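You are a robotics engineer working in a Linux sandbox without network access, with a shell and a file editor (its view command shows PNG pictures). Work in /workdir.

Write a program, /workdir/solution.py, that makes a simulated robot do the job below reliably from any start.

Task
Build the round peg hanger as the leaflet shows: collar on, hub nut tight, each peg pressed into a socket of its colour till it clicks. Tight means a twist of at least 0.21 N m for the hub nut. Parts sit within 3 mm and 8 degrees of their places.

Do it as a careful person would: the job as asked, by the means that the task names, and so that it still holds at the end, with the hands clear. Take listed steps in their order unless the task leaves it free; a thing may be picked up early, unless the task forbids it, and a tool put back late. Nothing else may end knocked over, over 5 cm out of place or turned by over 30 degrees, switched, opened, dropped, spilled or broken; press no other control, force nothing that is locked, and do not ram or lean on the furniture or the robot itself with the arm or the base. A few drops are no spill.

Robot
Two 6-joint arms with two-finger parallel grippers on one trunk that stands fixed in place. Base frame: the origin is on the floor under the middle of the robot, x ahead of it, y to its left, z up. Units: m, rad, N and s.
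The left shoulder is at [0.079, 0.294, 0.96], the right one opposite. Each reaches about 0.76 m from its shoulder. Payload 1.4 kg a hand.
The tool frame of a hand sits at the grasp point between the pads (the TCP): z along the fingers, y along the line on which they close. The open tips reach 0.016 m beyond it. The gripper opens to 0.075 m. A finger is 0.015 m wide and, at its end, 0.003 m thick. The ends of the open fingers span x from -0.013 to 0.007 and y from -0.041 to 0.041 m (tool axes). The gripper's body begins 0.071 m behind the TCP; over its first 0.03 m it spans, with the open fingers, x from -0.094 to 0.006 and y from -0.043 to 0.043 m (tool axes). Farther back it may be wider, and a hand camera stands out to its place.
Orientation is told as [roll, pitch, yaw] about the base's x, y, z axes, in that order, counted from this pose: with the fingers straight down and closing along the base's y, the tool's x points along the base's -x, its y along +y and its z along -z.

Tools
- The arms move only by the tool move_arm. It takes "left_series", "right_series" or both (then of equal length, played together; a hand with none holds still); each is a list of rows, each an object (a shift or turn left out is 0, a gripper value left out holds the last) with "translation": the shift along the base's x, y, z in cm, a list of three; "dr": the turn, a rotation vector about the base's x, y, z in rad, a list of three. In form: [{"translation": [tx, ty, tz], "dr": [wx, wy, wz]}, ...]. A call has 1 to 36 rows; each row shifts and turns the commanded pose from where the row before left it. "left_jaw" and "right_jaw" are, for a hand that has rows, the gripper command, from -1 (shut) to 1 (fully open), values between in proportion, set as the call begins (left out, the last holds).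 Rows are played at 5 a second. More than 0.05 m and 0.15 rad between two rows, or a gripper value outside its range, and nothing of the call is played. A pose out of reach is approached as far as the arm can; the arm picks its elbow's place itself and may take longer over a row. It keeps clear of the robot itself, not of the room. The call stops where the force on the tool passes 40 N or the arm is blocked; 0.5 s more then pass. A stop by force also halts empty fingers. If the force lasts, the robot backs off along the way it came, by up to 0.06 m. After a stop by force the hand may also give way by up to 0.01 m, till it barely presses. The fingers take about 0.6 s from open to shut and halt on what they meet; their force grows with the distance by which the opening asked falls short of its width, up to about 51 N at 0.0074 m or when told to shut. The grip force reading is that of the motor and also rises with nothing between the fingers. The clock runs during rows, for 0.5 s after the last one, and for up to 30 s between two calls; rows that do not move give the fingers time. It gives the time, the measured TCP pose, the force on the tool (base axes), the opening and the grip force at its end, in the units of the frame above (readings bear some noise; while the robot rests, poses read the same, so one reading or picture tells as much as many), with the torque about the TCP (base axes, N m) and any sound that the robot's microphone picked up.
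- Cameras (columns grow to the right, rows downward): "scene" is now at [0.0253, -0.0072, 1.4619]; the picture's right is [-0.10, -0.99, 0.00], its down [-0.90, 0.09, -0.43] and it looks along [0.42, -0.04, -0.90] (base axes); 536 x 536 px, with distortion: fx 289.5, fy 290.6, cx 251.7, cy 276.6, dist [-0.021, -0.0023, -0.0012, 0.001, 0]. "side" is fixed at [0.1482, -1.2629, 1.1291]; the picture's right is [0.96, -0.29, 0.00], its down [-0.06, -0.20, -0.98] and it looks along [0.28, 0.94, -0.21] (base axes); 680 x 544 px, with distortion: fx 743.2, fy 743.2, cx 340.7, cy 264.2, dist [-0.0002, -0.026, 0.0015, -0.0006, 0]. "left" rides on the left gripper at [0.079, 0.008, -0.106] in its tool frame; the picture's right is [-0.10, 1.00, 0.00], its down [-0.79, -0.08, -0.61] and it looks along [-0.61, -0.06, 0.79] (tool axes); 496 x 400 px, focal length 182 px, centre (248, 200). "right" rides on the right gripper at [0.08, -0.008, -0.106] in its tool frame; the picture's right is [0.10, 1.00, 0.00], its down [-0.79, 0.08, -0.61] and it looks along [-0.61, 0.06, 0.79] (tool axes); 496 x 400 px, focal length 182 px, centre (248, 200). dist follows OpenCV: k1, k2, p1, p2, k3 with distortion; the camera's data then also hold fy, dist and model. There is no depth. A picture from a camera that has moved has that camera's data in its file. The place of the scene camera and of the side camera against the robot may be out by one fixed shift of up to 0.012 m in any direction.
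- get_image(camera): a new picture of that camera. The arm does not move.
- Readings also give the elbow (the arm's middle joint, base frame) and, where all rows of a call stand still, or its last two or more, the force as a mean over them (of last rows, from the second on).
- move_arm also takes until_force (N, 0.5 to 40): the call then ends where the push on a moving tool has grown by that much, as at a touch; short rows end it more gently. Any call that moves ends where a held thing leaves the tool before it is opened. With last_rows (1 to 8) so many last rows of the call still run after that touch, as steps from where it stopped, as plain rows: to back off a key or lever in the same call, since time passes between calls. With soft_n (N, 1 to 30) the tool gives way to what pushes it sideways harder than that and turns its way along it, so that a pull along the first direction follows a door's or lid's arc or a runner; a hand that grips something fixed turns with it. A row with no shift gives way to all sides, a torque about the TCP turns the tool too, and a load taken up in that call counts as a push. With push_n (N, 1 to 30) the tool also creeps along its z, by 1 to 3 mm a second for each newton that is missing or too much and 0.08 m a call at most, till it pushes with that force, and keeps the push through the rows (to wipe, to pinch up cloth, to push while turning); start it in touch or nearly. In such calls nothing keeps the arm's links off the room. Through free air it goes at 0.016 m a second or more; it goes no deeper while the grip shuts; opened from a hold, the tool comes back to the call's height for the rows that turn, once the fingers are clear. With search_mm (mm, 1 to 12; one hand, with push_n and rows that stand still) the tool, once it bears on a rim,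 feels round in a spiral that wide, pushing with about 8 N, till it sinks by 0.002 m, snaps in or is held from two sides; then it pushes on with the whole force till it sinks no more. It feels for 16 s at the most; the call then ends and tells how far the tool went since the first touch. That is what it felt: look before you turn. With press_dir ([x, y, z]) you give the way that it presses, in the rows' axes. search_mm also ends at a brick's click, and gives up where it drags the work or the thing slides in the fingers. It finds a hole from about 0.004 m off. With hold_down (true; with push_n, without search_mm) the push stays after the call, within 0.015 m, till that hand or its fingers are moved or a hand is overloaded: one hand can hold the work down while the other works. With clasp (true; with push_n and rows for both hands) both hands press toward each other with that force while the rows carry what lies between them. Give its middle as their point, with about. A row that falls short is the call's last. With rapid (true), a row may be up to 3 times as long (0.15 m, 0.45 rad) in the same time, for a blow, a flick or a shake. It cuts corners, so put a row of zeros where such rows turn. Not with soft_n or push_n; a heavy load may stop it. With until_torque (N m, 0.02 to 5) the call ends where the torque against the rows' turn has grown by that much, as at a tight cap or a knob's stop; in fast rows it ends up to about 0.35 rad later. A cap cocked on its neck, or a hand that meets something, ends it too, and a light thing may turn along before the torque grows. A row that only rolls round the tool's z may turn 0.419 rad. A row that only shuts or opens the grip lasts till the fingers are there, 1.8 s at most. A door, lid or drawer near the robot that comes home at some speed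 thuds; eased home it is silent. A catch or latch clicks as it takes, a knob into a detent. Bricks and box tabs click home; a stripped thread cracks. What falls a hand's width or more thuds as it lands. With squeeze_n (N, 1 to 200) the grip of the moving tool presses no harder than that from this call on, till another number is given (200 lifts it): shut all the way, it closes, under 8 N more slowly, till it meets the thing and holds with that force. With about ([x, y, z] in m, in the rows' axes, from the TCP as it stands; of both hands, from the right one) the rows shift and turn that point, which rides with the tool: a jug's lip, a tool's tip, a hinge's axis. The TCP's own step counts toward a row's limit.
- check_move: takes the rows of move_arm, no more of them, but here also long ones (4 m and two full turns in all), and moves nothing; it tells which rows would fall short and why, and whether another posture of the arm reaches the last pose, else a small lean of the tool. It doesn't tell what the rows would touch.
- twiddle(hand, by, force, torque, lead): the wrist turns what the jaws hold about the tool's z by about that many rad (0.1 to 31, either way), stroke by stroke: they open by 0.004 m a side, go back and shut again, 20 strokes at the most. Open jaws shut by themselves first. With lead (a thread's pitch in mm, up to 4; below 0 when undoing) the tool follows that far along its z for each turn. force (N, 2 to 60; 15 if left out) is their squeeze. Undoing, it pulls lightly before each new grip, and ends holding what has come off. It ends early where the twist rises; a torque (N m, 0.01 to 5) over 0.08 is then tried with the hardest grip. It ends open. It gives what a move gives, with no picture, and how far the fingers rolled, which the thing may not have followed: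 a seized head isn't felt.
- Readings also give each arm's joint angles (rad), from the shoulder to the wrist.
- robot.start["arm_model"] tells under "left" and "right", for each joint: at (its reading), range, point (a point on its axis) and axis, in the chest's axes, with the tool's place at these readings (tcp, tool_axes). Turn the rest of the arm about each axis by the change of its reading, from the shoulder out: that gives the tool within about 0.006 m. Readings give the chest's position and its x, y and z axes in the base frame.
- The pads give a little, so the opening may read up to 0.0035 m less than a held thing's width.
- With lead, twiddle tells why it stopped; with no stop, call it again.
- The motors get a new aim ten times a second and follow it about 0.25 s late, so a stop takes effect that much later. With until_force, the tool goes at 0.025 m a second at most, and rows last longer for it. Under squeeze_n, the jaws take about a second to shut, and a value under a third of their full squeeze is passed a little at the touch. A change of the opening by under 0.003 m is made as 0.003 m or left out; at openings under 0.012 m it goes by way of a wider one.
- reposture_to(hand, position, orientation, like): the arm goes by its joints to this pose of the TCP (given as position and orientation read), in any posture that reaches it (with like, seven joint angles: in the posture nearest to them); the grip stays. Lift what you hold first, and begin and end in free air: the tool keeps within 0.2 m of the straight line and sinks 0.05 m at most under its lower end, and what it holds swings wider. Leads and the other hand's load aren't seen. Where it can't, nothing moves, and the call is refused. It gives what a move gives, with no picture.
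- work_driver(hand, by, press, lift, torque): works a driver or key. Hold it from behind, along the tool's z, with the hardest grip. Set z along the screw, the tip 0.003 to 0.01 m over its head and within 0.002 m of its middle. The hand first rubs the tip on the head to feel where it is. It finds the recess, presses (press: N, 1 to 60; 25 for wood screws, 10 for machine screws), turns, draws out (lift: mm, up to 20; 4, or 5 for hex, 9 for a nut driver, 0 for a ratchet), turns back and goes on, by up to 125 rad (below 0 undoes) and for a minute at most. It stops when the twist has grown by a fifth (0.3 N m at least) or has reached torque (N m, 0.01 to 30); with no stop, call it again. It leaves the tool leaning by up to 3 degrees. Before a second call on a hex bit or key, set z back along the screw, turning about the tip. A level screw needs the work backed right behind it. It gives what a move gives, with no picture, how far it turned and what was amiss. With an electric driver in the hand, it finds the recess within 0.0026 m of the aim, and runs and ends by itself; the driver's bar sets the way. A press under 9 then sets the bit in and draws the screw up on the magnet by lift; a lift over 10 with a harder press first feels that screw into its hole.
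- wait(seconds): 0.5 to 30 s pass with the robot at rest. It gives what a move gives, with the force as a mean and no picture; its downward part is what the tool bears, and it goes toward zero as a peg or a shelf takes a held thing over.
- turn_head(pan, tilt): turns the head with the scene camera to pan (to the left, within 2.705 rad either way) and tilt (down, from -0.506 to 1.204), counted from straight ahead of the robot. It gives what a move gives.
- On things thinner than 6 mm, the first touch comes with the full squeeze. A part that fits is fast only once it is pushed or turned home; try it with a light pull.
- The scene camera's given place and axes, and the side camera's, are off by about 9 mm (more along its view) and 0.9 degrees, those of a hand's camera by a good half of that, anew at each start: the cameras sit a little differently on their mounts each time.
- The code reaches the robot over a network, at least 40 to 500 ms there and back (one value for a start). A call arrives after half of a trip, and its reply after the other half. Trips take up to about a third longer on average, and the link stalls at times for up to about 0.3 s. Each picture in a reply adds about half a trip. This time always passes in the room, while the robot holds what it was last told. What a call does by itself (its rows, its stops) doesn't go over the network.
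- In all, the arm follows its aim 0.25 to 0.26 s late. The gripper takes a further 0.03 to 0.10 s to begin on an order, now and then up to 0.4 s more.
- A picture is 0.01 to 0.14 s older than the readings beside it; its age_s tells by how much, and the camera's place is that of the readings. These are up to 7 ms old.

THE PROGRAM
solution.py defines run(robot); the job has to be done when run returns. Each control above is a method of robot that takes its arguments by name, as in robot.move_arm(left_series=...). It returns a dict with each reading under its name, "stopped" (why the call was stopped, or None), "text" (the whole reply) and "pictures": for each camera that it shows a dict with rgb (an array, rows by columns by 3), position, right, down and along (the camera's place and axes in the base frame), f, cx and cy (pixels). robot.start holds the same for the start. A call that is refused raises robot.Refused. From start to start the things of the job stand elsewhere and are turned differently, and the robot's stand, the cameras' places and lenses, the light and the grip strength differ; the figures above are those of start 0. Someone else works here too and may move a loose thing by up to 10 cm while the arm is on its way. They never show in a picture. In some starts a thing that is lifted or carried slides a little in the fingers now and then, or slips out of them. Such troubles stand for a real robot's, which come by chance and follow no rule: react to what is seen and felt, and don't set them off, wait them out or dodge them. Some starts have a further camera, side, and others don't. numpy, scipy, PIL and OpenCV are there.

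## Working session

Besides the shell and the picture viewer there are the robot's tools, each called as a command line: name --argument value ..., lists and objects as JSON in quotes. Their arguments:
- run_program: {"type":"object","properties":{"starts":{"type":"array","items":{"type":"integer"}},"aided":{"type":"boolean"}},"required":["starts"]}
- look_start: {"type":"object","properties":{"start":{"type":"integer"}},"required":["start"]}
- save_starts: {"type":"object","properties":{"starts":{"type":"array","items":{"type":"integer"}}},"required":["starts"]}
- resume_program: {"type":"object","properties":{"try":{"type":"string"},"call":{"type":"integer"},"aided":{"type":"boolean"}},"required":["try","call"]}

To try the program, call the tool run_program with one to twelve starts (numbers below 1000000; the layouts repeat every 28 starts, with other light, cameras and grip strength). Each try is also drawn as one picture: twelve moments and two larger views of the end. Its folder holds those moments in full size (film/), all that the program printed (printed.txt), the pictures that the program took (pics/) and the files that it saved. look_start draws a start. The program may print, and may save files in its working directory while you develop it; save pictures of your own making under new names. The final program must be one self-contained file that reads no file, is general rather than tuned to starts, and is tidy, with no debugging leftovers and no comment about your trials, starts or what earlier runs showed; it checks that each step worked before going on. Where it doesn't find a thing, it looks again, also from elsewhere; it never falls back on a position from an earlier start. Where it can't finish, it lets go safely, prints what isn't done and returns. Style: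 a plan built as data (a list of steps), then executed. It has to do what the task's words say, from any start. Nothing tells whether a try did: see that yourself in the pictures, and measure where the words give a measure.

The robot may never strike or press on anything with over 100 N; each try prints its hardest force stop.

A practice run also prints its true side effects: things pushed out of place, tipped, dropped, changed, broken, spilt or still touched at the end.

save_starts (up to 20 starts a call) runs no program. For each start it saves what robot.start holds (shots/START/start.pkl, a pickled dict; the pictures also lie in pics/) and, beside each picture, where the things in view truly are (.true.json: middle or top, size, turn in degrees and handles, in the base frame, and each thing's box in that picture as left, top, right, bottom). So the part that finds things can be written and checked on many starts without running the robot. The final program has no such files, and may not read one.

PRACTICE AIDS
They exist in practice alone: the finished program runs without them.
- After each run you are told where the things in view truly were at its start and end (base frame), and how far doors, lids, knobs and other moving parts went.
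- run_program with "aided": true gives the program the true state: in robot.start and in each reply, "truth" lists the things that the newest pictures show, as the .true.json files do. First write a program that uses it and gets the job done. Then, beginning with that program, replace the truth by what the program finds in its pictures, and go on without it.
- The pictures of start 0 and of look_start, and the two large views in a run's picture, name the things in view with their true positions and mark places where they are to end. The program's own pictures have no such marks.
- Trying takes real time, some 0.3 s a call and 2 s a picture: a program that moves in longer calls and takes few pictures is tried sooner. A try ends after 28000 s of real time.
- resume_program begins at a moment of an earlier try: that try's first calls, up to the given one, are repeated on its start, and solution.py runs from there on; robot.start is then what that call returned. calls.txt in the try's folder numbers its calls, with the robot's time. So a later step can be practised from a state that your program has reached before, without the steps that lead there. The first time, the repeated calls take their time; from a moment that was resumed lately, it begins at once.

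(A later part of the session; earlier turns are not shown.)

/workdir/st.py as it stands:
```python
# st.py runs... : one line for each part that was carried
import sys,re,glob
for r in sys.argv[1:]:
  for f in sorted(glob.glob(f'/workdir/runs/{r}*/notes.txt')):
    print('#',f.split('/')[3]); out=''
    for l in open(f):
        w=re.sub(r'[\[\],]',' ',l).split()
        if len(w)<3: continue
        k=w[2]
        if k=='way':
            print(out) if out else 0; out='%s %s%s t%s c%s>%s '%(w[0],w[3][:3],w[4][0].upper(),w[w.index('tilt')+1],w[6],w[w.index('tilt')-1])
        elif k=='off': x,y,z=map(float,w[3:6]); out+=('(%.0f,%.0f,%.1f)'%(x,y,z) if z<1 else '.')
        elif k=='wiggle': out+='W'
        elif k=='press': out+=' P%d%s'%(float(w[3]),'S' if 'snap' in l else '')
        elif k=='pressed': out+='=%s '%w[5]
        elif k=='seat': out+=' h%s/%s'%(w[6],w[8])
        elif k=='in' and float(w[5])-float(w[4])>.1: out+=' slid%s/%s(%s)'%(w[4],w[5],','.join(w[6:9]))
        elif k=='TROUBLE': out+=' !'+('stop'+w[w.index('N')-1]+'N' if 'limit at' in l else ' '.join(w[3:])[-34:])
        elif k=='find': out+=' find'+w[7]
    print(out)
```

run_program --starts '[189,217,245,193,188,182,177]' --aided true

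```text
start 189: the program ran to its end; ended at 146 s after 70 calls; force stops 0; side effects: none; picture: runs/023_start189/film.png
truly, at the start (base frame, m): hub collar middle [0.228, 0.018, 0.756], turned -90.0 degrees; hub nut middle [0.181, -0.353, 0.752], turned -88.0 degrees; hanger peg middle [0.265, 0.072, 0.785], turned -90.0 degrees; hanger peg middle [0.265, -0.427, 0.785], turned -90.0 degrees; hanger peg middle [0.345, 0.182, 0.785], turned -90.0 degrees; hanger peg middle [0.265, 0.127, 0.785], turned -90.0 degrees; hanger peg middle [0.265, -0.482, 0.785], turned -90.0 degrees; hanger peg middle [0.345, 0.072, 0.785], turned -90.0 degrees; hanger peg middle [0.265, 0.182, 0.785], turned -90.0 degrees; hanger peg middle [0.265, -0.372, 0.785], turned -90.0 degrees; hanger peg middle [0.345, -0.427, 0.785], turned -90.0 degrees; hanger peg middle [0.345, 0.127, 0.785], turned -90.0 degrees; hanger peg middle [0.345, -0.482, 0.785], turned -90.0 degrees; hanger peg middle [0.345, -0.372, 0.785], turned -90.0 degrees; large hanger peg middle [0.425, 0.072, 0.792], turned -90.0 degrees; large hanger peg middle [0.425, 0.127, 0.792], turned -90.0 degrees
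truly, at the end (base frame, m): hub collar middle [0.339, -0.151, 0.768], turned 50.0 degrees; hub nut middle [0.181, -0.353, 0.752], turned -88.0 degrees; hanger peg middle [0.265, 0.072, 0.785], turned -90.0 degrees; hanger peg middle [0.265, -0.427, 0.785], turned -90.0 degrees; hanger peg middle [0.345, 0.182, 0.785], turned -90.0 degrees; hanger peg middle [0.265, 0.127, 0.785], turned -90.0 degrees; hanger peg middle [0.265, -0.482, 0.785], turned -90.0 degrees; hanger peg middle [0.345, 0.072, 0.785], turned -90.0 degrees; hanger peg middle [0.265, 0.182, 0.785], turned -90.0 degrees; hanger peg middle [0.265, -0.372, 0.785], turned -90.0 degrees; hanger peg middle [0.345, -0.427, 0.785], turned -90.0 degrees; hanger peg middle [0.345, 0.127, 0.785], turned -90.0 degrees; hanger peg middle [0.345, -0.482, 0.785], turned -90.0 degrees; hanger peg middle [0.345, -0.372, 0.785], turned -90.0 degrees; large hanger peg middle [0.425, 0.072, 0.792], turned -90.0 degrees; large hanger peg middle [0.425, 0.127, 0.792], turned -90.0 degrees
Not done: hub nut on, hands clear
calls 70 sim s 145.9 real s 141

start 217: the program ran to its end; ended at 136 s after 61 calls; force stops 0; side effects: none; picture: runs/023_start217/film.png
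truly, at the start (base frame, m): hub collar middle [0.228, 0.018, 0.756], turned -90.0 degrees; hub nut middle [0.181, -0.353, 0.752], turned -88.0 degrees; hanger peg middle [0.265, 0.072, 0.785], turned -90.0 degrees; hanger peg middle [0.265, -0.427, 0.785], turned -90.0 degrees; hanger peg middle [0.345, 0.182, 0.785], turned -90.0 degrees; hanger peg middle [0.265, 0.127, 0.785], turned -90.0 degrees; hanger peg middle [0.265, -0.482, 0.785], turned -90.0 degrees; hanger peg middle [0.345, 0.072, 0.785], turned -90.0 degrees; hanger peg middle [0.265, 0.182, 0.785], turned -90.0 degrees; hanger peg middle [0.265, -0.372, 0.785], turned -90.0 degrees; hanger peg middle [0.345, -0.427, 0.785], turned -90.0 degrees; hanger peg middle [0.345, 0.127, 0.785], turned -90.0 degrees; hanger peg middle [0.345, -0.482, 0.785], turned -90.0 degrees; hanger peg middle [0.345, -0.372, 0.785], turned -90.0 degrees; large hanger peg middle [0.425, 0.072, 0.792], turned -90.0 degrees; large hanger peg middle [0.425, 0.127, 0.792], turned -90.0 degrees
truly, at the end (base frame, m): hub collar middle [0.34, -0.15, 0.768], turned 51.0 degrees; hub nut middle [0.181, -0.353, 0.752], turned -88.0 degrees; hanger peg middle [0.265, 0.072, 0.785], turned -90.0 degrees; hanger peg middle [0.265, -0.427, 0.785], turned -90.0 degrees; hanger peg middle [0.345, 0.182, 0.785], turned -90.0 degrees; hanger peg middle [0.265, 0.127, 0.785], turned -90.0 degrees; hanger peg middle [0.265, -0.482, 0.785], turned -90.0 degrees; hanger peg middle [0.345, 0.072, 0.785], turned -90.0 degrees; hanger peg middle [0.265, 0.182, 0.785], turned -90.0 degrees; hanger peg middle [0.265, -0.372, 0.785], turned -90.0 degrees; hanger peg middle [0.345, -0.427, 0.785], turned -90.0 degrees; hanger peg middle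 [0.345, 0.127, 0.785], turned -90.0 degrees; hanger peg middle [0.345, -0.482, 0.785], turned -90.0 degrees; hanger peg middle [0.345, -0.372, 0.785], turned -90.0 degrees; large hanger peg middle [0.425, 0.072, 0.792], turned -90.0 degrees; large hanger peg middle [0.425, 0.127, 0.792], turned -90.0 degrees
Not done: hub nut on, hands clear
calls 61 sim s 135.6 real s 128

start 245: the program ran to its end; ended at 127 s after 59 calls; force stops 0; side effects: none; picture: runs/023_start245/film.png
truly, at the start (base frame, m): hub collar middle [0.228, 0.018, 0.756], turned -90.0 degrees; hub nut middle [0.181, -0.353, 0.752], turned -88.0 degrees; hanger peg middle [0.265, 0.072, 0.785], turned -90.0 degrees; hanger peg middle [0.265, -0.427, 0.785], turned -90.0 degrees; hanger peg middle [0.345, 0.182, 0.785], turned -90.0 degrees; hanger peg middle [0.265, 0.127, 0.785], turned -90.0 degrees; hanger peg middle [0.265, -0.482, 0.785], turned -90.0 degrees; hanger peg middle [0.345, 0.072, 0.785], turned -90.0 degrees; hanger peg middle [0.265, 0.182, 0.785], turned -90.0 degrees; hanger peg middle [0.265, -0.372, 0.785], turned -90.0 degrees; hanger peg middle [0.345, -0.427, 0.785], turned -90.0 degrees; hanger peg middle [0.345, 0.127, 0.785], turned -90.0 degrees; hanger peg middle [0.345, -0.482, 0.785], turned -90.0 degrees; hanger peg middle [0.345, -0.372, 0.785], turned -90.0 degrees; large hanger peg middle [0.425, 0.072, 0.792], turned -90.0 degrees; large hanger peg middle [0.425, 0.127, 0.792], turned -90.0 degrees
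truly, at the end (base frame, m): hub collar middle [0.339, -0.15, 0.768], turned -129.0 degrees; hub nut middle [0.181, -0.353, 0.752], turned -88.0 degrees; hanger peg middle [0.265, 0.072, 0.785], turned -90.0 degrees; hanger peg middle [0.265, -0.427, 0.785], turned -90.0 degrees; hanger peg middle [0.345, 0.182, 0.785], turned -90.0 degrees; hanger peg middle [0.265, 0.127, 0.785], turned -90.0 degrees; hanger peg middle [0.265, -0.482, 0.785], turned -90.0 degrees; hanger peg middle [0.345, 0.072, 0.785], turned -90.0 degrees; hanger peg middle [0.265, 0.182, 0.785], turned -90.0 degrees; hanger peg middle [0.265, -0.372, 0.785], turned -90.0 degrees; hanger peg middle [0.345, -0.427, 0.785], turned -90.0 degrees; hanger peg middle [0.345, 0.127, 0.785], turned -90.0 degrees; hanger peg middle [0.345, -0.482, 0.785], turned -90.0 degrees; hanger peg middle [0.345, -0.372, 0.785], turned -90.0 degrees; large hanger peg middle [0.425, 0.072, 0.792], turned -90.0 degrees; large hanger peg middle [0.425, 0.127, 0.792], turned -90.0 degrees
Not done: hub nut on, hands clear
calls 59 sim s 126.8 real s 124

start 193: the program ran to its end; ended at 206 s after 100 calls; force stops 0; side effects: none; picture: runs/023_start193/film.png
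truly, at the start (base frame, m): hub collar middle [0.278, 0.018, 0.756], turned -90.0 degrees; hub nut middle [0.229, -0.327, 0.751], turned -77.0 degrees; hanger peg middle [0.315, 0.072, 0.785], turned -90.0 degrees; hanger peg middle [0.315, -0.427, 0.785], turned -90.0 degrees; hanger peg middle [0.395, 0.182, 0.785], turned -90.0 degrees; hanger peg middle [0.315, 0.127, 0.785], turned -90.0 degrees; hanger peg middle [0.315, -0.482, 0.785], turned -90.0 degrees; hanger peg middle [0.395, 0.072, 0.785], turned -90.0 degrees; hanger peg middle [0.315, 0.182, 0.785], turned -90.0 degrees; hanger peg middle [0.315, -0.372, 0.785], turned -90.0 degrees; hanger peg middle [0.395, -0.427, 0.785], turned -90.0 degrees; hanger peg middle [0.395, 0.127, 0.785], turned -90.0 degrees; hanger peg middle [0.395, -0.482, 0.785], turned -90.0 degrees; hanger peg middle [0.395, -0.372, 0.785], turned -90.0 degrees; large hanger peg middle [0.475, 0.072, 0.792], turned -90.0 degrees; large hanger peg middle [0.475, 0.127, 0.792], turned -90.0 degrees
truly, at the end (base frame, m): hub collar middle [0.384, -0.152, 0.768], turned 49.0 degrees; hub nut middle [0.385, -0.152, 0.791], turned 75.0 degrees; hanger peg middle [0.315, 0.072, 0.785], turned -90.0 degrees; hanger peg middle [0.315, -0.427, 0.785], turned -90.0 degrees; hanger peg middle [0.395, 0.182, 0.785], turned -90.0 degrees; hanger peg middle [0.315, 0.127, 0.785], turned -90.0 degrees; hanger peg middle [0.315, -0.482, 0.785], turned -90.0 degrees; hanger peg middle [0.395, 0.072, 0.785], turned -90.0 degrees; hanger peg middle [0.315, 0.182, 0.785], turned -90.0 degrees; hanger peg middle [0.315, -0.372, 0.785], turned -90.0 degrees; hanger peg middle [0.395, -0.427, 0.785], turned -90.0 degrees; hanger peg middle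 [0.395, 0.127, 0.785], turned -90.0 degrees; hanger peg middle [0.395, -0.482, 0.785], turned -90.0 degrees; hanger peg middle [0.395, -0.372, 0.785], turned -90.0 degrees; large hanger peg middle [0.475, 0.072, 0.792], turned -90.0 degrees; large hanger peg middle [0.475, 0.127, 0.792], turned -90.0 degrees
The hanger is built.
calls 100 sim s 206.2 real s 244

start 188: the program ran to its end; ended at 186 s after 97 calls; force stops 0; side effects: none; picture: runs/023_start188/film.png
truly, at the start (base frame, m): hub collar middle [0.378, 0.218, 0.756], turned -90.0 degrees; hub nut middle [0.49, -0.341, 0.751], turned -135.0 degrees; hanger peg middle [0.415, 0.272, 0.785], turned -90.0 degrees; hanger peg middle [0.415, -0.227, 0.785], turned -90.0 degrees; hanger peg middle [0.495, 0.382, 0.785], turned -90.0 degrees; hanger peg middle [0.415, 0.327, 0.785], turned -90.0 degrees; hanger peg middle [0.415, -0.282, 0.785], turned -90.0 degrees; hanger peg middle [0.495, 0.272, 0.785], turned -90.0 degrees; hanger peg middle [0.415, 0.382, 0.785], turned -90.0 degrees; hanger peg middle [0.415, -0.172, 0.785], turned -90.0 degrees; hanger peg middle [0.495, -0.227, 0.785], turned -90.0 degrees; hanger peg middle [0.495, 0.327, 0.785], turned -90.0 degrees; hanger peg middle [0.495, -0.282, 0.785], turned -90.0 degrees; hanger peg middle [0.495, -0.172, 0.785], turned -90.0 degrees; large hanger peg middle [0.575, 0.272, 0.792], turned -90.0 degrees; large hanger peg middle [0.575, 0.327, 0.792], turned -90.0 degrees
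truly, at the end (base frame, m): hub collar middle [0.488, 0.05, 0.768], turned 89.0 degrees; hub nut middle [0.488, 0.05, 0.791], turned 149.0 degrees; hanger peg middle [0.415, 0.272, 0.785], turned -90.0 degrees; hanger peg middle [0.415, -0.227, 0.785], turned -90.0 degrees; hanger peg middle [0.495, 0.382, 0.785], turned -90.0 degrees; hanger peg middle [0.415, 0.327, 0.785], turned -90.0 degrees; hanger peg middle [0.415, -0.282, 0.785], turned -90.0 degrees; hanger peg middle [0.495, 0.272, 0.785], turned -90.0 degrees; hanger peg middle [0.415, 0.382, 0.785], turned -90.0 degrees; hanger peg middle [0.415, -0.172, 0.785], turned -90.0 degrees; hanger peg middle [0.495, -0.227, 0.785], turned -90.0 degrees; hanger peg middle [0.495, 0.327, 0.785], turned -90.0 degrees; hanger peg middle [0.495, -0.282, 0.785], turned -90.0 degrees; hanger peg middle [0.495, -0.172, 0.785], turned -90.0 degrees; large hanger peg middle [0.575, 0.272, 0.792], turned -90.0 degrees; large hanger peg middle [0.575, 0.327, 0.792], turned -90.0 degrees
The hanger is built.
calls 97 sim s 185.5 real s 211

start 182: the program ran to its end; ended at 178 s after 97 calls; force stops 0; side effects: none; picture: runs/023_start182/film.png
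truly, at the start (base frame, m): hub collar middle [0.215, 0.125, 0.756], turned 95.0 degrees; hub nut middle [0.288, -0.439, 0.752], turned -163.0 degrees; hanger peg middle [0.265, 0.172, 0.785], turned -90.0 degrees; hanger peg middle [0.265, -0.327, 0.785], turned -90.0 degrees; hanger peg middle [0.345, 0.282, 0.785], turned -90.0 degrees; hanger peg middle [0.265, 0.227, 0.785], turned -90.0 degrees; hanger peg middle [0.265, -0.382, 0.785], turned -90.0 degrees; hanger peg middle [0.345, 0.172, 0.785], turned -90.0 degrees; hanger peg middle [0.265, 0.282, 0.785], turned -90.0 degrees; hanger peg middle [0.265, -0.272, 0.785], turned -90.0 degrees; hanger peg middle [0.345, -0.327, 0.785], turned -90.0 degrees; hanger peg middle [0.345, 0.227, 0.785], turned -90.0 degrees; hanger peg middle [0.345, -0.382, 0.785], turned -90.0 degrees; hanger peg middle [0.345, -0.272, 0.785], turned -90.0 degrees; large hanger peg middle [0.425, 0.172, 0.792], turned -90.0 degrees; large hanger peg middle [0.425, 0.227, 0.792], turned -90.0 degrees
truly, at the end (base frame, m): hub collar middle [0.339, -0.05, 0.768], turned 106.0 degrees; hub nut middle [0.339, -0.05, 0.791], turned -113.0 degrees; hanger peg middle [0.265, 0.172, 0.785], turned -90.0 degrees; hanger peg middle [0.265, -0.327, 0.785], turned -90.0 degrees; hanger peg middle [0.345, 0.282, 0.785], turned -90.0 degrees; hanger peg middle [0.265, 0.227, 0.785], turned -90.0 degrees; hanger peg middle [0.265, -0.382, 0.785], turned -90.0 degrees; hanger peg middle [0.345, 0.172, 0.785], turned -90.0 degrees; hanger peg middle [0.265, 0.282, 0.785], turned -90.0 degrees; hanger peg middle [0.265, -0.272, 0.785], turned -90.0 degrees; hanger peg middle [0.345, -0.327, 0.785], turned -90.0 degrees; hanger peg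 middle [0.345, 0.227, 0.785], turned -90.0 degrees; hanger peg middle [0.345, -0.382, 0.785], turned -90.0 degrees; hanger peg middle [0.345, -0.272, 0.785], turned -90.0 degrees; large hanger peg middle [0.425, 0.172, 0.792], turned -90.0 degrees; large hanger peg middle [0.425, 0.227, 0.792], turned -90.0 degrees
The hanger is built.
calls 97 sim s 178.2 real s 216

start 177: the program ran to its end; ended at 209 s after 105 calls; force stops 0; side effects: none; picture: runs/023_start177/film.png
truly, at the start (base frame, m): hub collar middle [0.574, 0.171, 0.756], turned -157.0 degrees; hub nut middle [0.32, -0.296, 0.754], turned -92.0 degrees; hanger peg middle [0.415, 0.222, 0.785], turned -90.0 degrees; hanger peg middle [0.415, -0.277, 0.785], turned -90.0 degrees; hanger peg middle [0.495, 0.332, 0.785], turned -90.0 degrees; hanger peg middle [0.415, 0.277, 0.785], turned -90.0 degrees; hanger peg middle [0.415, -0.332, 0.785], turned -90.0 degrees; hanger peg middle [0.495, 0.222, 0.785], turned -90.0 degrees; hanger peg middle [0.415, 0.332, 0.785], turned -90.0 degrees; hanger peg middle [0.415, -0.222, 0.785], turned -90.0 degrees; hanger peg middle [0.495, -0.277, 0.785], turned -90.0 degrees; hanger peg middle [0.495, 0.277, 0.785], turned -90.0 degrees; hanger peg middle [0.495, -0.332, 0.785], turned -90.0 degrees; hanger peg middle [0.495, -0.222, 0.785], turned -90.0 degrees; large hanger peg middle [0.575, 0.222, 0.792], turned -90.0 degrees; large hanger peg middle [0.575, 0.277, 0.792], turned -90.0 degrees
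truly, at the end (base frame, m): hub collar middle [0.488, 0.002, 0.768], turned 124.0 degrees; hub nut middle [0.488, 0.002, 0.791], turned -12.0 degrees; hanger peg middle [0.415, 0.222, 0.785], turned -90.0 degrees; hanger peg middle [0.415, -0.277, 0.785], turned -90.0 degrees; hanger peg middle [0.495, 0.332, 0.785], turned -90.0 degrees; hanger peg middle [0.415, 0.277, 0.785], turned -90.0 degrees; hanger peg middle [0.415, -0.332, 0.785], turned -90.0 degrees; hanger peg middle [0.495, 0.222, 0.785], turned -90.0 degrees; hanger peg middle [0.415, 0.332, 0.785], turned -90.0 degrees; hanger peg middle [0.415, -0.222, 0.785], turned -90.0 degrees; hanger peg middle [0.495, -0.277, 0.785], turned -90.0 degrees; hanger peg middle [0.495, 0.277, 0.785], turned -90.0 degrees; hanger peg middle [0.495, -0.332, 0.785], turned -90.0 degrees; hanger peg middle [0.495, -0.222, 0.785], turned -90.0 degrees; large hanger peg middle [0.575, 0.222, 0.792], turned -90.0 degrees; large hanger peg middle [0.575, 0.277, 0.792], turned -90.0 degrees
The hanger is built.
calls 105 sim s 209.0 real s 255
```

```bash
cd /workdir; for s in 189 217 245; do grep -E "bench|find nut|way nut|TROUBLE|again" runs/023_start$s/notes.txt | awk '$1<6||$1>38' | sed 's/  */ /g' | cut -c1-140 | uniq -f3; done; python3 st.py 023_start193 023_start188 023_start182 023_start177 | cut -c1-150
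```

```text
 4 5 bench [ 355. -155.3 744.3 0. 0. 20.5] cnyyyrrrybbbrbwwwwww
 43 95 find nut [-144. -204.] fit 0.76 [-156.3 -200.2 12.5] axis [-74.8 10. 65.7]
 46 108 find nut [-144. -204.] fit 0.40 [-154.8 -197.6 17.1] axis [-76.8 0. 64.1] two
 48 121 TROUBLE right hand out of reach, approached as far as the arm can
 4 4 bench [ 351.9 -150.8 756.2 0. 0. 10.1] cnyyyrrrybbbrbwwwwww
 43 94 find nut [-144. -204.] fit 0.84 [-158.8 -202.3 4.5] axis [-75.7 9.9 64.5]
 46 107 find nut [-144. -204.] fit 0.48 [-159.9 -203.6 1.7] axis [-70.5 16.9 68.9] two
 48 112 find nut [-144. -204.] fit 0.50 [-159. -203.2 3. ] axis [-74.8 10. 65.7] two
 48 112 TROUBLE no hand can bring the nut part to its seat
 4 5 bench [ 348.1 -141. 747.8 0. 0. 13.2] cnyyyrrrybbbrbwwwwww
 43 91 find nut [-148. -204.] fit 0.83 [-156.4 -199.7 12. ] axis [-72.5 13.3 67.6]
 46 103 find nut [-148. -204.] fit 0.80 [-159. -203.4 2.4] axis [-74.3 14.9 65.3] two
 46 103 TROUBLE no hand can bring the nut part to its seat
# 023_start193
 find0.85 find0.89
16 colR t5 c1.2>0 .(-0,-0,-4.2) P3(0,-0,-31.6)=-0.1  h-0.8/0.54 find0.85 find0.85
46 nutR t50 c5.5>None  find0.72 find0.68
69 nutR t55 c1.3>1 ...(-0,-1,-1.6)W(-0,-1,-7.9) P3(-0,-1,-8.0)=0.5  h0.2/0.80
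# 023_start188
 find0.86 find0.87
15 colL t5 c1.3>0 .(-0,0,-7.1) P3(0,-0,-31.4)=0.1  h1.2/0.55 find0.87 find0.84
44 nutR t0 c3.2>None  find0.95 find0.96
69 nutR t30 c1.1>1 ..(-1,-0,-4.0) P3(-0,-0,-8.0)=0.5  h-0.2/0.70
# 023_start182
 find0.92 find0.93
16 colR t25 c1.5>0  slid0.64/0.79(-5.4,8.1,115.)..(-1,-0,-6.2) P3(0,0,-31.6)=-0.1  h-0.8/0.55 find0.82 find0.73
49 nutR t15 c2.7>None  find0.96 find0.95
73 nutR t0 c0.3>1 .(-1,-0,-5.0) P3(0,-0,-8.4)=0.1  h-0.2/0.67
# 023_start177
 find0.79 find0.69
15 colL t35 c2.0>0 ..(-0,0,-2.1)W(-0,0,-6.0) P3(0,1,-31.6)=-0.1  h-0.8/0.47 find0.81 find0.60 find0.56
52 nutR t50 c4.8>1  !h approached as far as the arm can
58 nutR t80 c6.4>None  find0.67 find0.65
80 nutR t45 c0.6>1 .(-1,-1,-3.4) P3(-1,-0,-5.8)=2.7  h-0.6/0.57
```

```bash
cd /workdir && ls && wc -l src/*.py && cat build.sh
```

```text
__pycache__
build.sh
dev
mont.py
n.sh
off.sh
pics
runs
shots
solution.py
src
src_021
src_022
st.py
start0
v
  158 src/1_geometry.py
  164 src/2_shapes.py
  288 src/3_vision.py
  276 src/4_work.py
  186 src/5_arm.py
   97 src/6_plan.py
  173 src/7_job.py
  406 src/8_job.py
   35 src/9_run.py
   77 src/debug.py
 1860 total
#!/bin/bash
# build.sh [extra files]: dev build;  build.sh final: the tidy file
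cd /workdir
if [ "$1" = final ]; then cat src/[1-9]_*.py | grep -v '# DEV$' > solution.py
else cat src/[1-9]_*.py "$@" dev/sol.py src/debug.py > solution.py; fi
python3 -m py_compile solution.py && wc -l solution.py
```

```bash
cd /workdir && cat src/6_plan.py
```

```text
# ---------------------------------------------------------------- choosing how to hold a part

TILTS = np.radians(np.r_[-180:-50:10, -50:70:5, 70:180:10])
BACKDROP_X = 0.178


def hold_at(height, face, tilt, pad):
    """The tool's pose in a part's frame, with a point of the pads on the part's axis."""
    return up(height) @ rz(face) @ ry(-np.asarray(tilt)) @ DOWN @ shift(-pad)


def holds_of(shape):
    """The ways to hold a part, and how awkward each one is in itself."""
    pad, face, tilt = grid(range(len(shape.pads)), shape.faces, TILTS).T
    return (hold_at(shape.grip_z, face, tilt, shape.pads[pad.astype(int)]),
            np.minimum(0.5 * ((tilt - shape.easy_tilt) / 0.6) ** 2, 3) + (face != 0) + 4 * pad)


def pinch(margin, least, wanted):
    """A cost that is nothing with a wide margin, 1 with the least one and endless beyond."""
    return np.where(margin < least, np.inf, ramp(margin, wanted, least) ** 2)


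def plate_gap(points):
    return np.maximum(PLATE_ENDS[0] - points, points - PLATE_ENDS[1]).max(-1)


def body_gap(arm, points):
    """How far points of a hand are from the robot's base and from the other arm."""
    columns = [np.maximum(norm(points[..., :2] - arm_base(hand)[:2], axis=-1) - COLUMN_RADIUS * (1 if hand == arm.hand else 2),
                          points[..., 2] - COLUMN_Z) for hand in SIDE]
    return np.min(columns + [plate_gap(points)], axis=0)


class Room:
    """What a hand has to keep clear of."""

    def __init__(self, work, without=None):
        self.bench = work.bench
        balls = [apply(work.bench, BENCH_BALLS), apply(work.frame('wheel'), WHEEL_BALLS)]
        balls += [apply(work.where(part), part.shape.balls) for part in work.parts if part.on in ('bench', 'wheel') and part is not without]
        self.balls = cKDTree(np.vstack(balls))

    def gaps(self, points):
        """For points in the base frame, the gap to the things around and the one to the top below."""
        P = apply(inv(self.bench), points)
        x, _, z = np.moveaxis(P, -1, 0)
        things = self.balls.query(points, distance_upper_bound=0.04)[0] - BALL
        backdrop = np.maximum(BACKDROP_X - x, (z - 0.06 - 1.5 * (x - BACKDROP_X)) / 1.8)
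        return np.minimum(things, backdrop), z - floor_at(P)

    def cost(self, arm, T, opening, force=0.0, rise=0.03):
        """How tight it is for an arm to stand at each of these tool poses, to press there and to rise from there."""
        shape, T = T.shape[:-2], T.reshape(-1, 4, 4)
        q, spare = arm.motors(T)
        cost = (pinch(np.minimum(spare, arm.motors(up(rise) @ T)[1]), 0.003, 0.04)
                + pinch(np.minimum(q - LOW, HIGH - q).min(1), 0.1, 0.35))
        ok = np.flatnonzero(cost < np.inf)
        hand = hand_points(arm.hand, opening)
        pressing = q[ok] + arm.give(q[ok], force, np.array([0, 0, 0.03]))
        cost[ok] += (2 * pinch(body_gap(arm, apply(forward(arm.hand, pressing), hand)).min(1), 0.002, 0.03)
                     + pinch(np.minimum(pressing - LOW, HIGH - pressing).min(1), 0.03, 0.1))
        ok = np.flatnonzero(cost < np.inf)
        things, floor = self.gaps(apply(T[ok], hand))
        tips = hand[:, 2] > -0.02
        cost[ok] += (2 * pinch(np.minimum(things, np.where(tips, 1, floor - 0.005)).min(1), 0.0015, 0.018)
                     + pinch(floor.min(1), 0.0005, 0.003))
        for failed in arm.failed_at:
            cost += 3 * ramp(norm(apply(T, hand[::9]) - apply(failed, hand[::9]), axis=2).mean(1), 0.04, 0.01)
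        return cost.reshape(shape)

    def view_cost(self, eyes, spot, earlier):
        """How badly a spot shows from each of these places: hidden, from too steep or too flat, or as in an earlier sight."""
        ends = apply(self.bench, disc(0.012, 0.004, 0.016, *spot[:2], sides=4) + [0, 0, floor_at(spot)])
        lines = eyes[:, None] - ends
        lines /= norm(lines, axis=2, keepdims=True)
        points = ends[:, None] + lines[:, :, None] * np.arange(0.004, 0.18, 0.008)[:, None]
        hidden = (np.min([*self.gaps(points), plate_gap(points)], axis=0) < 0).any(2)
        cost = 6 * hidden.mean(1) + ((np.arccos(lines[:, 0, 2]) - 0.65) / 0.4) ** 2
        for sight in earlier:
            line = (self.bench @ inv(sight.poses[0]))[:3, 3] - ends[0]
            cost += 5 * ramp(lines[:, 0] @ line / norm(line), 0.3, 1)
        return cost

    def best_spins(self, arm, shape, places, holds, force=0.0, watched=True):
        """For each place of a part and each hold: the least cost over the turns that leave the part alike, and that turn."""
        places = np.array(places)
        T = places[:, None, None] @ shape.spins[:, None] @ holds
        cost = self.cost(arm, T, shape.opening, force)
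        if watched:
            ok = np.nonzero(cost < np.inf)
            eyes, spots = apply(T[ok], CAMERA[arm.hand]), apply(places, shape.middle / 2)[ok[0]]
            line = eyes + (spots - eyes) * np.linspace(0, 0.75, 16)[:, None, None]
            cost[ok] += 2 * ramp(np.minimum(self.gaps(line)[0], plate_gap(line)).min(0), 0.005, -0.003)
        return cost.min(1), shape.spins[cost.argmin(1)]
```

```bash
cd /workdir && cat src/7_job.py
```

```text
# ---------------------------------------------------------------- getting about and seeing

SAFE_Z, SAFE_RADIUS = 0.12, 0.25
POOR_FIT, FAIR_FIT = 0.33, 0.45


class Station:
    """The robot at the work: moves its arms about and keeps the model of the work true to its pictures."""

    def __init__(self, robot):
        self.robot, self.work = robot, Work()
        self.arms = [Arm(robot, hand) for hand in SIDE]
        self.active, self.aimed_at, self.sights, self.seen_from_head = None, None, [], None

    def held(self, arm):
        return next((part for part in self.work.parts if part.on is arm), None)

    def raised(self, arm, T):
        """Tool poses lifted till the hand and what it holds pass over everything on the bench."""
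        part = self.held(arm)
        points = np.vstack([hand_points(arm.hand, arm.opening)] + ([apply(part.pose, part.shape.balls)] if part else []))
        lowest = apply(T, points)[..., 2].min(-1) - BALL
        return up(np.maximum(self.work.bench[2, 3] + SAFE_Z - lowest, 0)) @ T

    def way_out(self, arm, T):
        """The way from a tool pose to where the hand can swing freely: up, and if need be away from the arm's column."""
        T = self.raised(arm, T)
        out = (T[:3, 3] - arm_base(arm.hand)) * [1, 1, 0]
        return [T] + [shift(out * (SAFE_RADIUS / norm(out) - 1)) @ T] * int(norm(out) < SAFE_RADIUS - 0.01)

    def fly(self, arm, T, opening=None):
        """Up, across and down to a tool pose, with the other arm out of the way."""
        if self.active is not arm:
            self.park()
        self.active = arm
        if not arm.in_step:
            self.rise(arm)
        out, back = [arm.tool()] + self.way_out(arm, arm.tool()), self.way_out(arm, T)[::-1] + [T]
        path = ([arm.line(A, B, 0.04) for A, B in zip(out, out[1:])] + [self.raised(arm, arm.line(out[-1], back[0], 0.04, straight=False))]
                + [arm.line(A, B, 0.03) for A, B in zip(back, back[1:])])
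        arm.follow(np.vstack(path), opening)

    def rise(self, arm):
        arm.travel(self.way_out(arm, arm.tool()), step=0.02)
        if not arm.in_step:
            arm.jump(arm.tool())

    def rest_pose(self, arm):
        return shift(arm_base(arm.hand)) @ rz(0.85 * SIDE[arm.hand]) @ shift([0.28, 0, 0.02]) @ DOWN

    def park(self):
        if self.active:
            self.fly(self.active, self.rest_pose(self.active))
        self.active = None

    def glance(self, arm, part=None):
        """Takes a picture from a hand and lays the model over it; if that fits badly, it seeks the camera and the wheel anew."""
        view, fair = arm.view(), []
        for searches in range(3):
            sight = Sight(self.work, view, arm.mount @ inv(arm.tool()) @ self.work.bench, [part] if part else [], arm)
            sight.balance()
            if searches or not arm.checked:
                sight.seek_camera()
                sight.balance()
            if searches > 1:
                sight.seek_wheel(0.12)
            sight.fit(WIDE_REACHES)
            jump = sight.tool()[:3, 3] - arm.tool()[:3, 3]
            note('look', searches, sight.found.astype(int), sight.sought.astype(int), 'jump', jump * 1000, 'wheel', untwist(sight.poses[1])[[0, 1, 5]] * 1000, *([untwist(inv(part.pose) @ sight.poses[2]) * 1000] if part else []))  # DEV
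            keep(sight)  # DEV
            if sight.sound(0.55, 0.4) and norm(jump) < (0.03 if arm.checked and not sight.sound(0.7, 0.6) else 0.06):
                return sight
            fair += [sight] * (sight.sound(0.45, 0.25) and bool(norm(jump) < 0.012))
        if fair:
            return fair[0]
        raise Trouble('the %s camera does not make out the work' % arm.hand)

    def look(self, arm, part=None):
        """Corrects by a picture where a hand and the wheel are."""
        sight = self.glance(arm, part)
        arm.correct(sight.tool())
        self.work.wheel = sight.poses[1]
        return sight

    def look_from_above(self):
        """A picture from the head with the arms out of the way; it tells where the wheel is."""
        self.park()
        for searches in range(2):
            view = View(self.robot.get_image(camera='scene')['pictures']['scene'])
            sight = Sight(self.work, view, self.seen_from_head)
            sight.balance()
            if searches:
                sight.seek_wheel(0.13)
            sight.fit((3, 2, 2, 2), wheel=0.005)
            note('head', sight.found.astype(int), sight.sought.astype(int), 'wheel', untwist(sight.poses[1])[[0, 1, 5]] * 1000)  # DEV
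            keep(sight)  # DEV
            if sight.support(1) > 0.35:
                self.work.wheel = sight.poses[1]
                return sight
        raise Trouble('the wheel is not in sight')

    def look_toward(self, spot, distance, arms, earlier=()):
        """Looks at a spot of the bench from the pose that best shows it between the fingers."""
        yaw, tilt = grid(circle(24), np.radians(np.arange(-50, 51, 10))).T
        room, choices = Room(self.work), []
        for arm in arms:
            aimed = self.work.bench @ shift(spot) @ hold_at(0, yaw, tilt, distance * inv(arm.mount)[:3, 2])
            poses = self.raised(arm, aimed)
            cost = (room.cost(arm, poses, FULL_OPENING, rise=0) + room.view_cost((poses @ inv(arm.mount))[:, :3, 3], np.array(spot), earlier)
                    + ((poses - aimed)[:, 2, 3] / 0.04) ** 2 + 0.5 * tilt ** 2 + 0.1 * arm.motors(poses)[0][:, 5] ** 2)
            choices.append((cost.min() + 0.5 * (arm is not self.active), arm, poses[cost.argmin()]))
        cost, arm, self.aimed_at = min(choices, key=lambda choice: choice[0])
        if cost == np.inf:
            raise Trouble('no hand can look there')
        self.fly(arm, self.aimed_at, FULL_OPENING)
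        if not arm.checked:
            arm.find_mount()
        return self.look(arm)

    def survey(self):
        """Finds the work from the head, then checks each hand against it."""
        self.work = Work()
        for arm in self.arms:
            arm.jump(self.rest_pose(arm))
        for pan, tilt in ((0, 1.05), (-0.35, 0.95), (0.35, 0.95), (0, 0.75)):
            self.robot.turn_head(pan=pan, tilt=tilt)
            view = View(self.robot.get_image(camera='scene')['pictures']['scene'])
            sight = self.work.find_bench(view)
            keep(sight)  # DEV
            if min(sight.support(0), sight.support(1)) > 0.35:
                break
        else:
            raise Trouble('the wheel and its mat are not in sight')
        seen = view.told @ sight.poses[0]
        self.work.bench = shift(seen[:3, 3]) @ rz(np.arctan2(seen[1, 0], seen[0, 0]))
        self.work.wheel, self.seen_from_head = sight.poses[1], sight.poses[0]
        self.work.read_racks(sight)
        note('bench', untwist(self.work.bench) * 1000, ''.join(p.kind[0] for p in self.work.parts))  # DEV
        self.sights = [sight] + [self.look_toward([0, 0.2 * SIDE[arm.hand], 0], 0.2, [arm]) for arm in self.arms[::-1]]

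    def examine(self, part, spot):
        """Looks closely for a loose part at a spot or beside it, and then from another side."""
        for _ in range(2):
            sights = [self.look_toward(spot, 0.12, self.arms)]
            spots = [spot] + [seen for seen in likely_spots(sights, part.kind)[:2] if 0.015 < norm(seen - spot) < 0.15]
            guess = max((make_out(sights, part.shape, near) for near in spots), key=fit_of)
            spot, aimed = apply(guess.pose, part.shape.middle), spot
            note('find', part.kind, aimed[:2] * 1000, 'fit %.2f' % guess.fit, spot * 1000, 'axis', guess.pose[:3, 2] * 100)  # DEV
            if guess.fit < FAIR_FIT or norm(spot - aimed) < 0.04:
                break
        both = guess
        for _ in range(2 if guess.fit > POOR_FIT else 0):
            sights.append(self.look_toward(spot, 0.12, self.arms, sights))
            both = make_out([sights[0], sights[-1]], part.shape, spot)
            note('find', part.kind, aimed[:2] * 1000, 'fit %.2f' % both.fit, apply(both.pose, part.shape.middle) * 1000, 'axis', both.pose[:3, 2] * 100, 'two')  # DEV
            if both.fit > guess.fit - 0.2:
                break
        return both

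    def find(self, part):
        """Finds a loose part: by the latest pictures, else by new ones from the head and from all over the bench."""
        tried, best = [], Guess(0, None)
        for area in [None, 'all'] + list(grid([-0.08, 0.08], [0, 0.2, -0.2, 0.38, -0.38], [0])):
            if area is not None:
                self.sights = [self.look_from_above() if isinstance(area, str) else self.look_toward(area, 0.2, self.arms)]
            fresh = [spot for spot in likely_spots(self.sights, part.kind) if all(norm(spot - old) > 0.02 for old in tried)]
            for spot in fresh[:2]:
                tried.append(spot)
                best = max(best, self.examine(part, spot), key=fit_of)
                if best.fit > FAIR_FIT + (part.kind != 'nut') * max(0.2 - 0.04 * len(tried), 0):
                    part.doubts = int(part.shape.leans(best.pose))
                    return part.put('bench', best.pose)
        raise Trouble('the %s part is nowhere to be seen' % part.kind)
```

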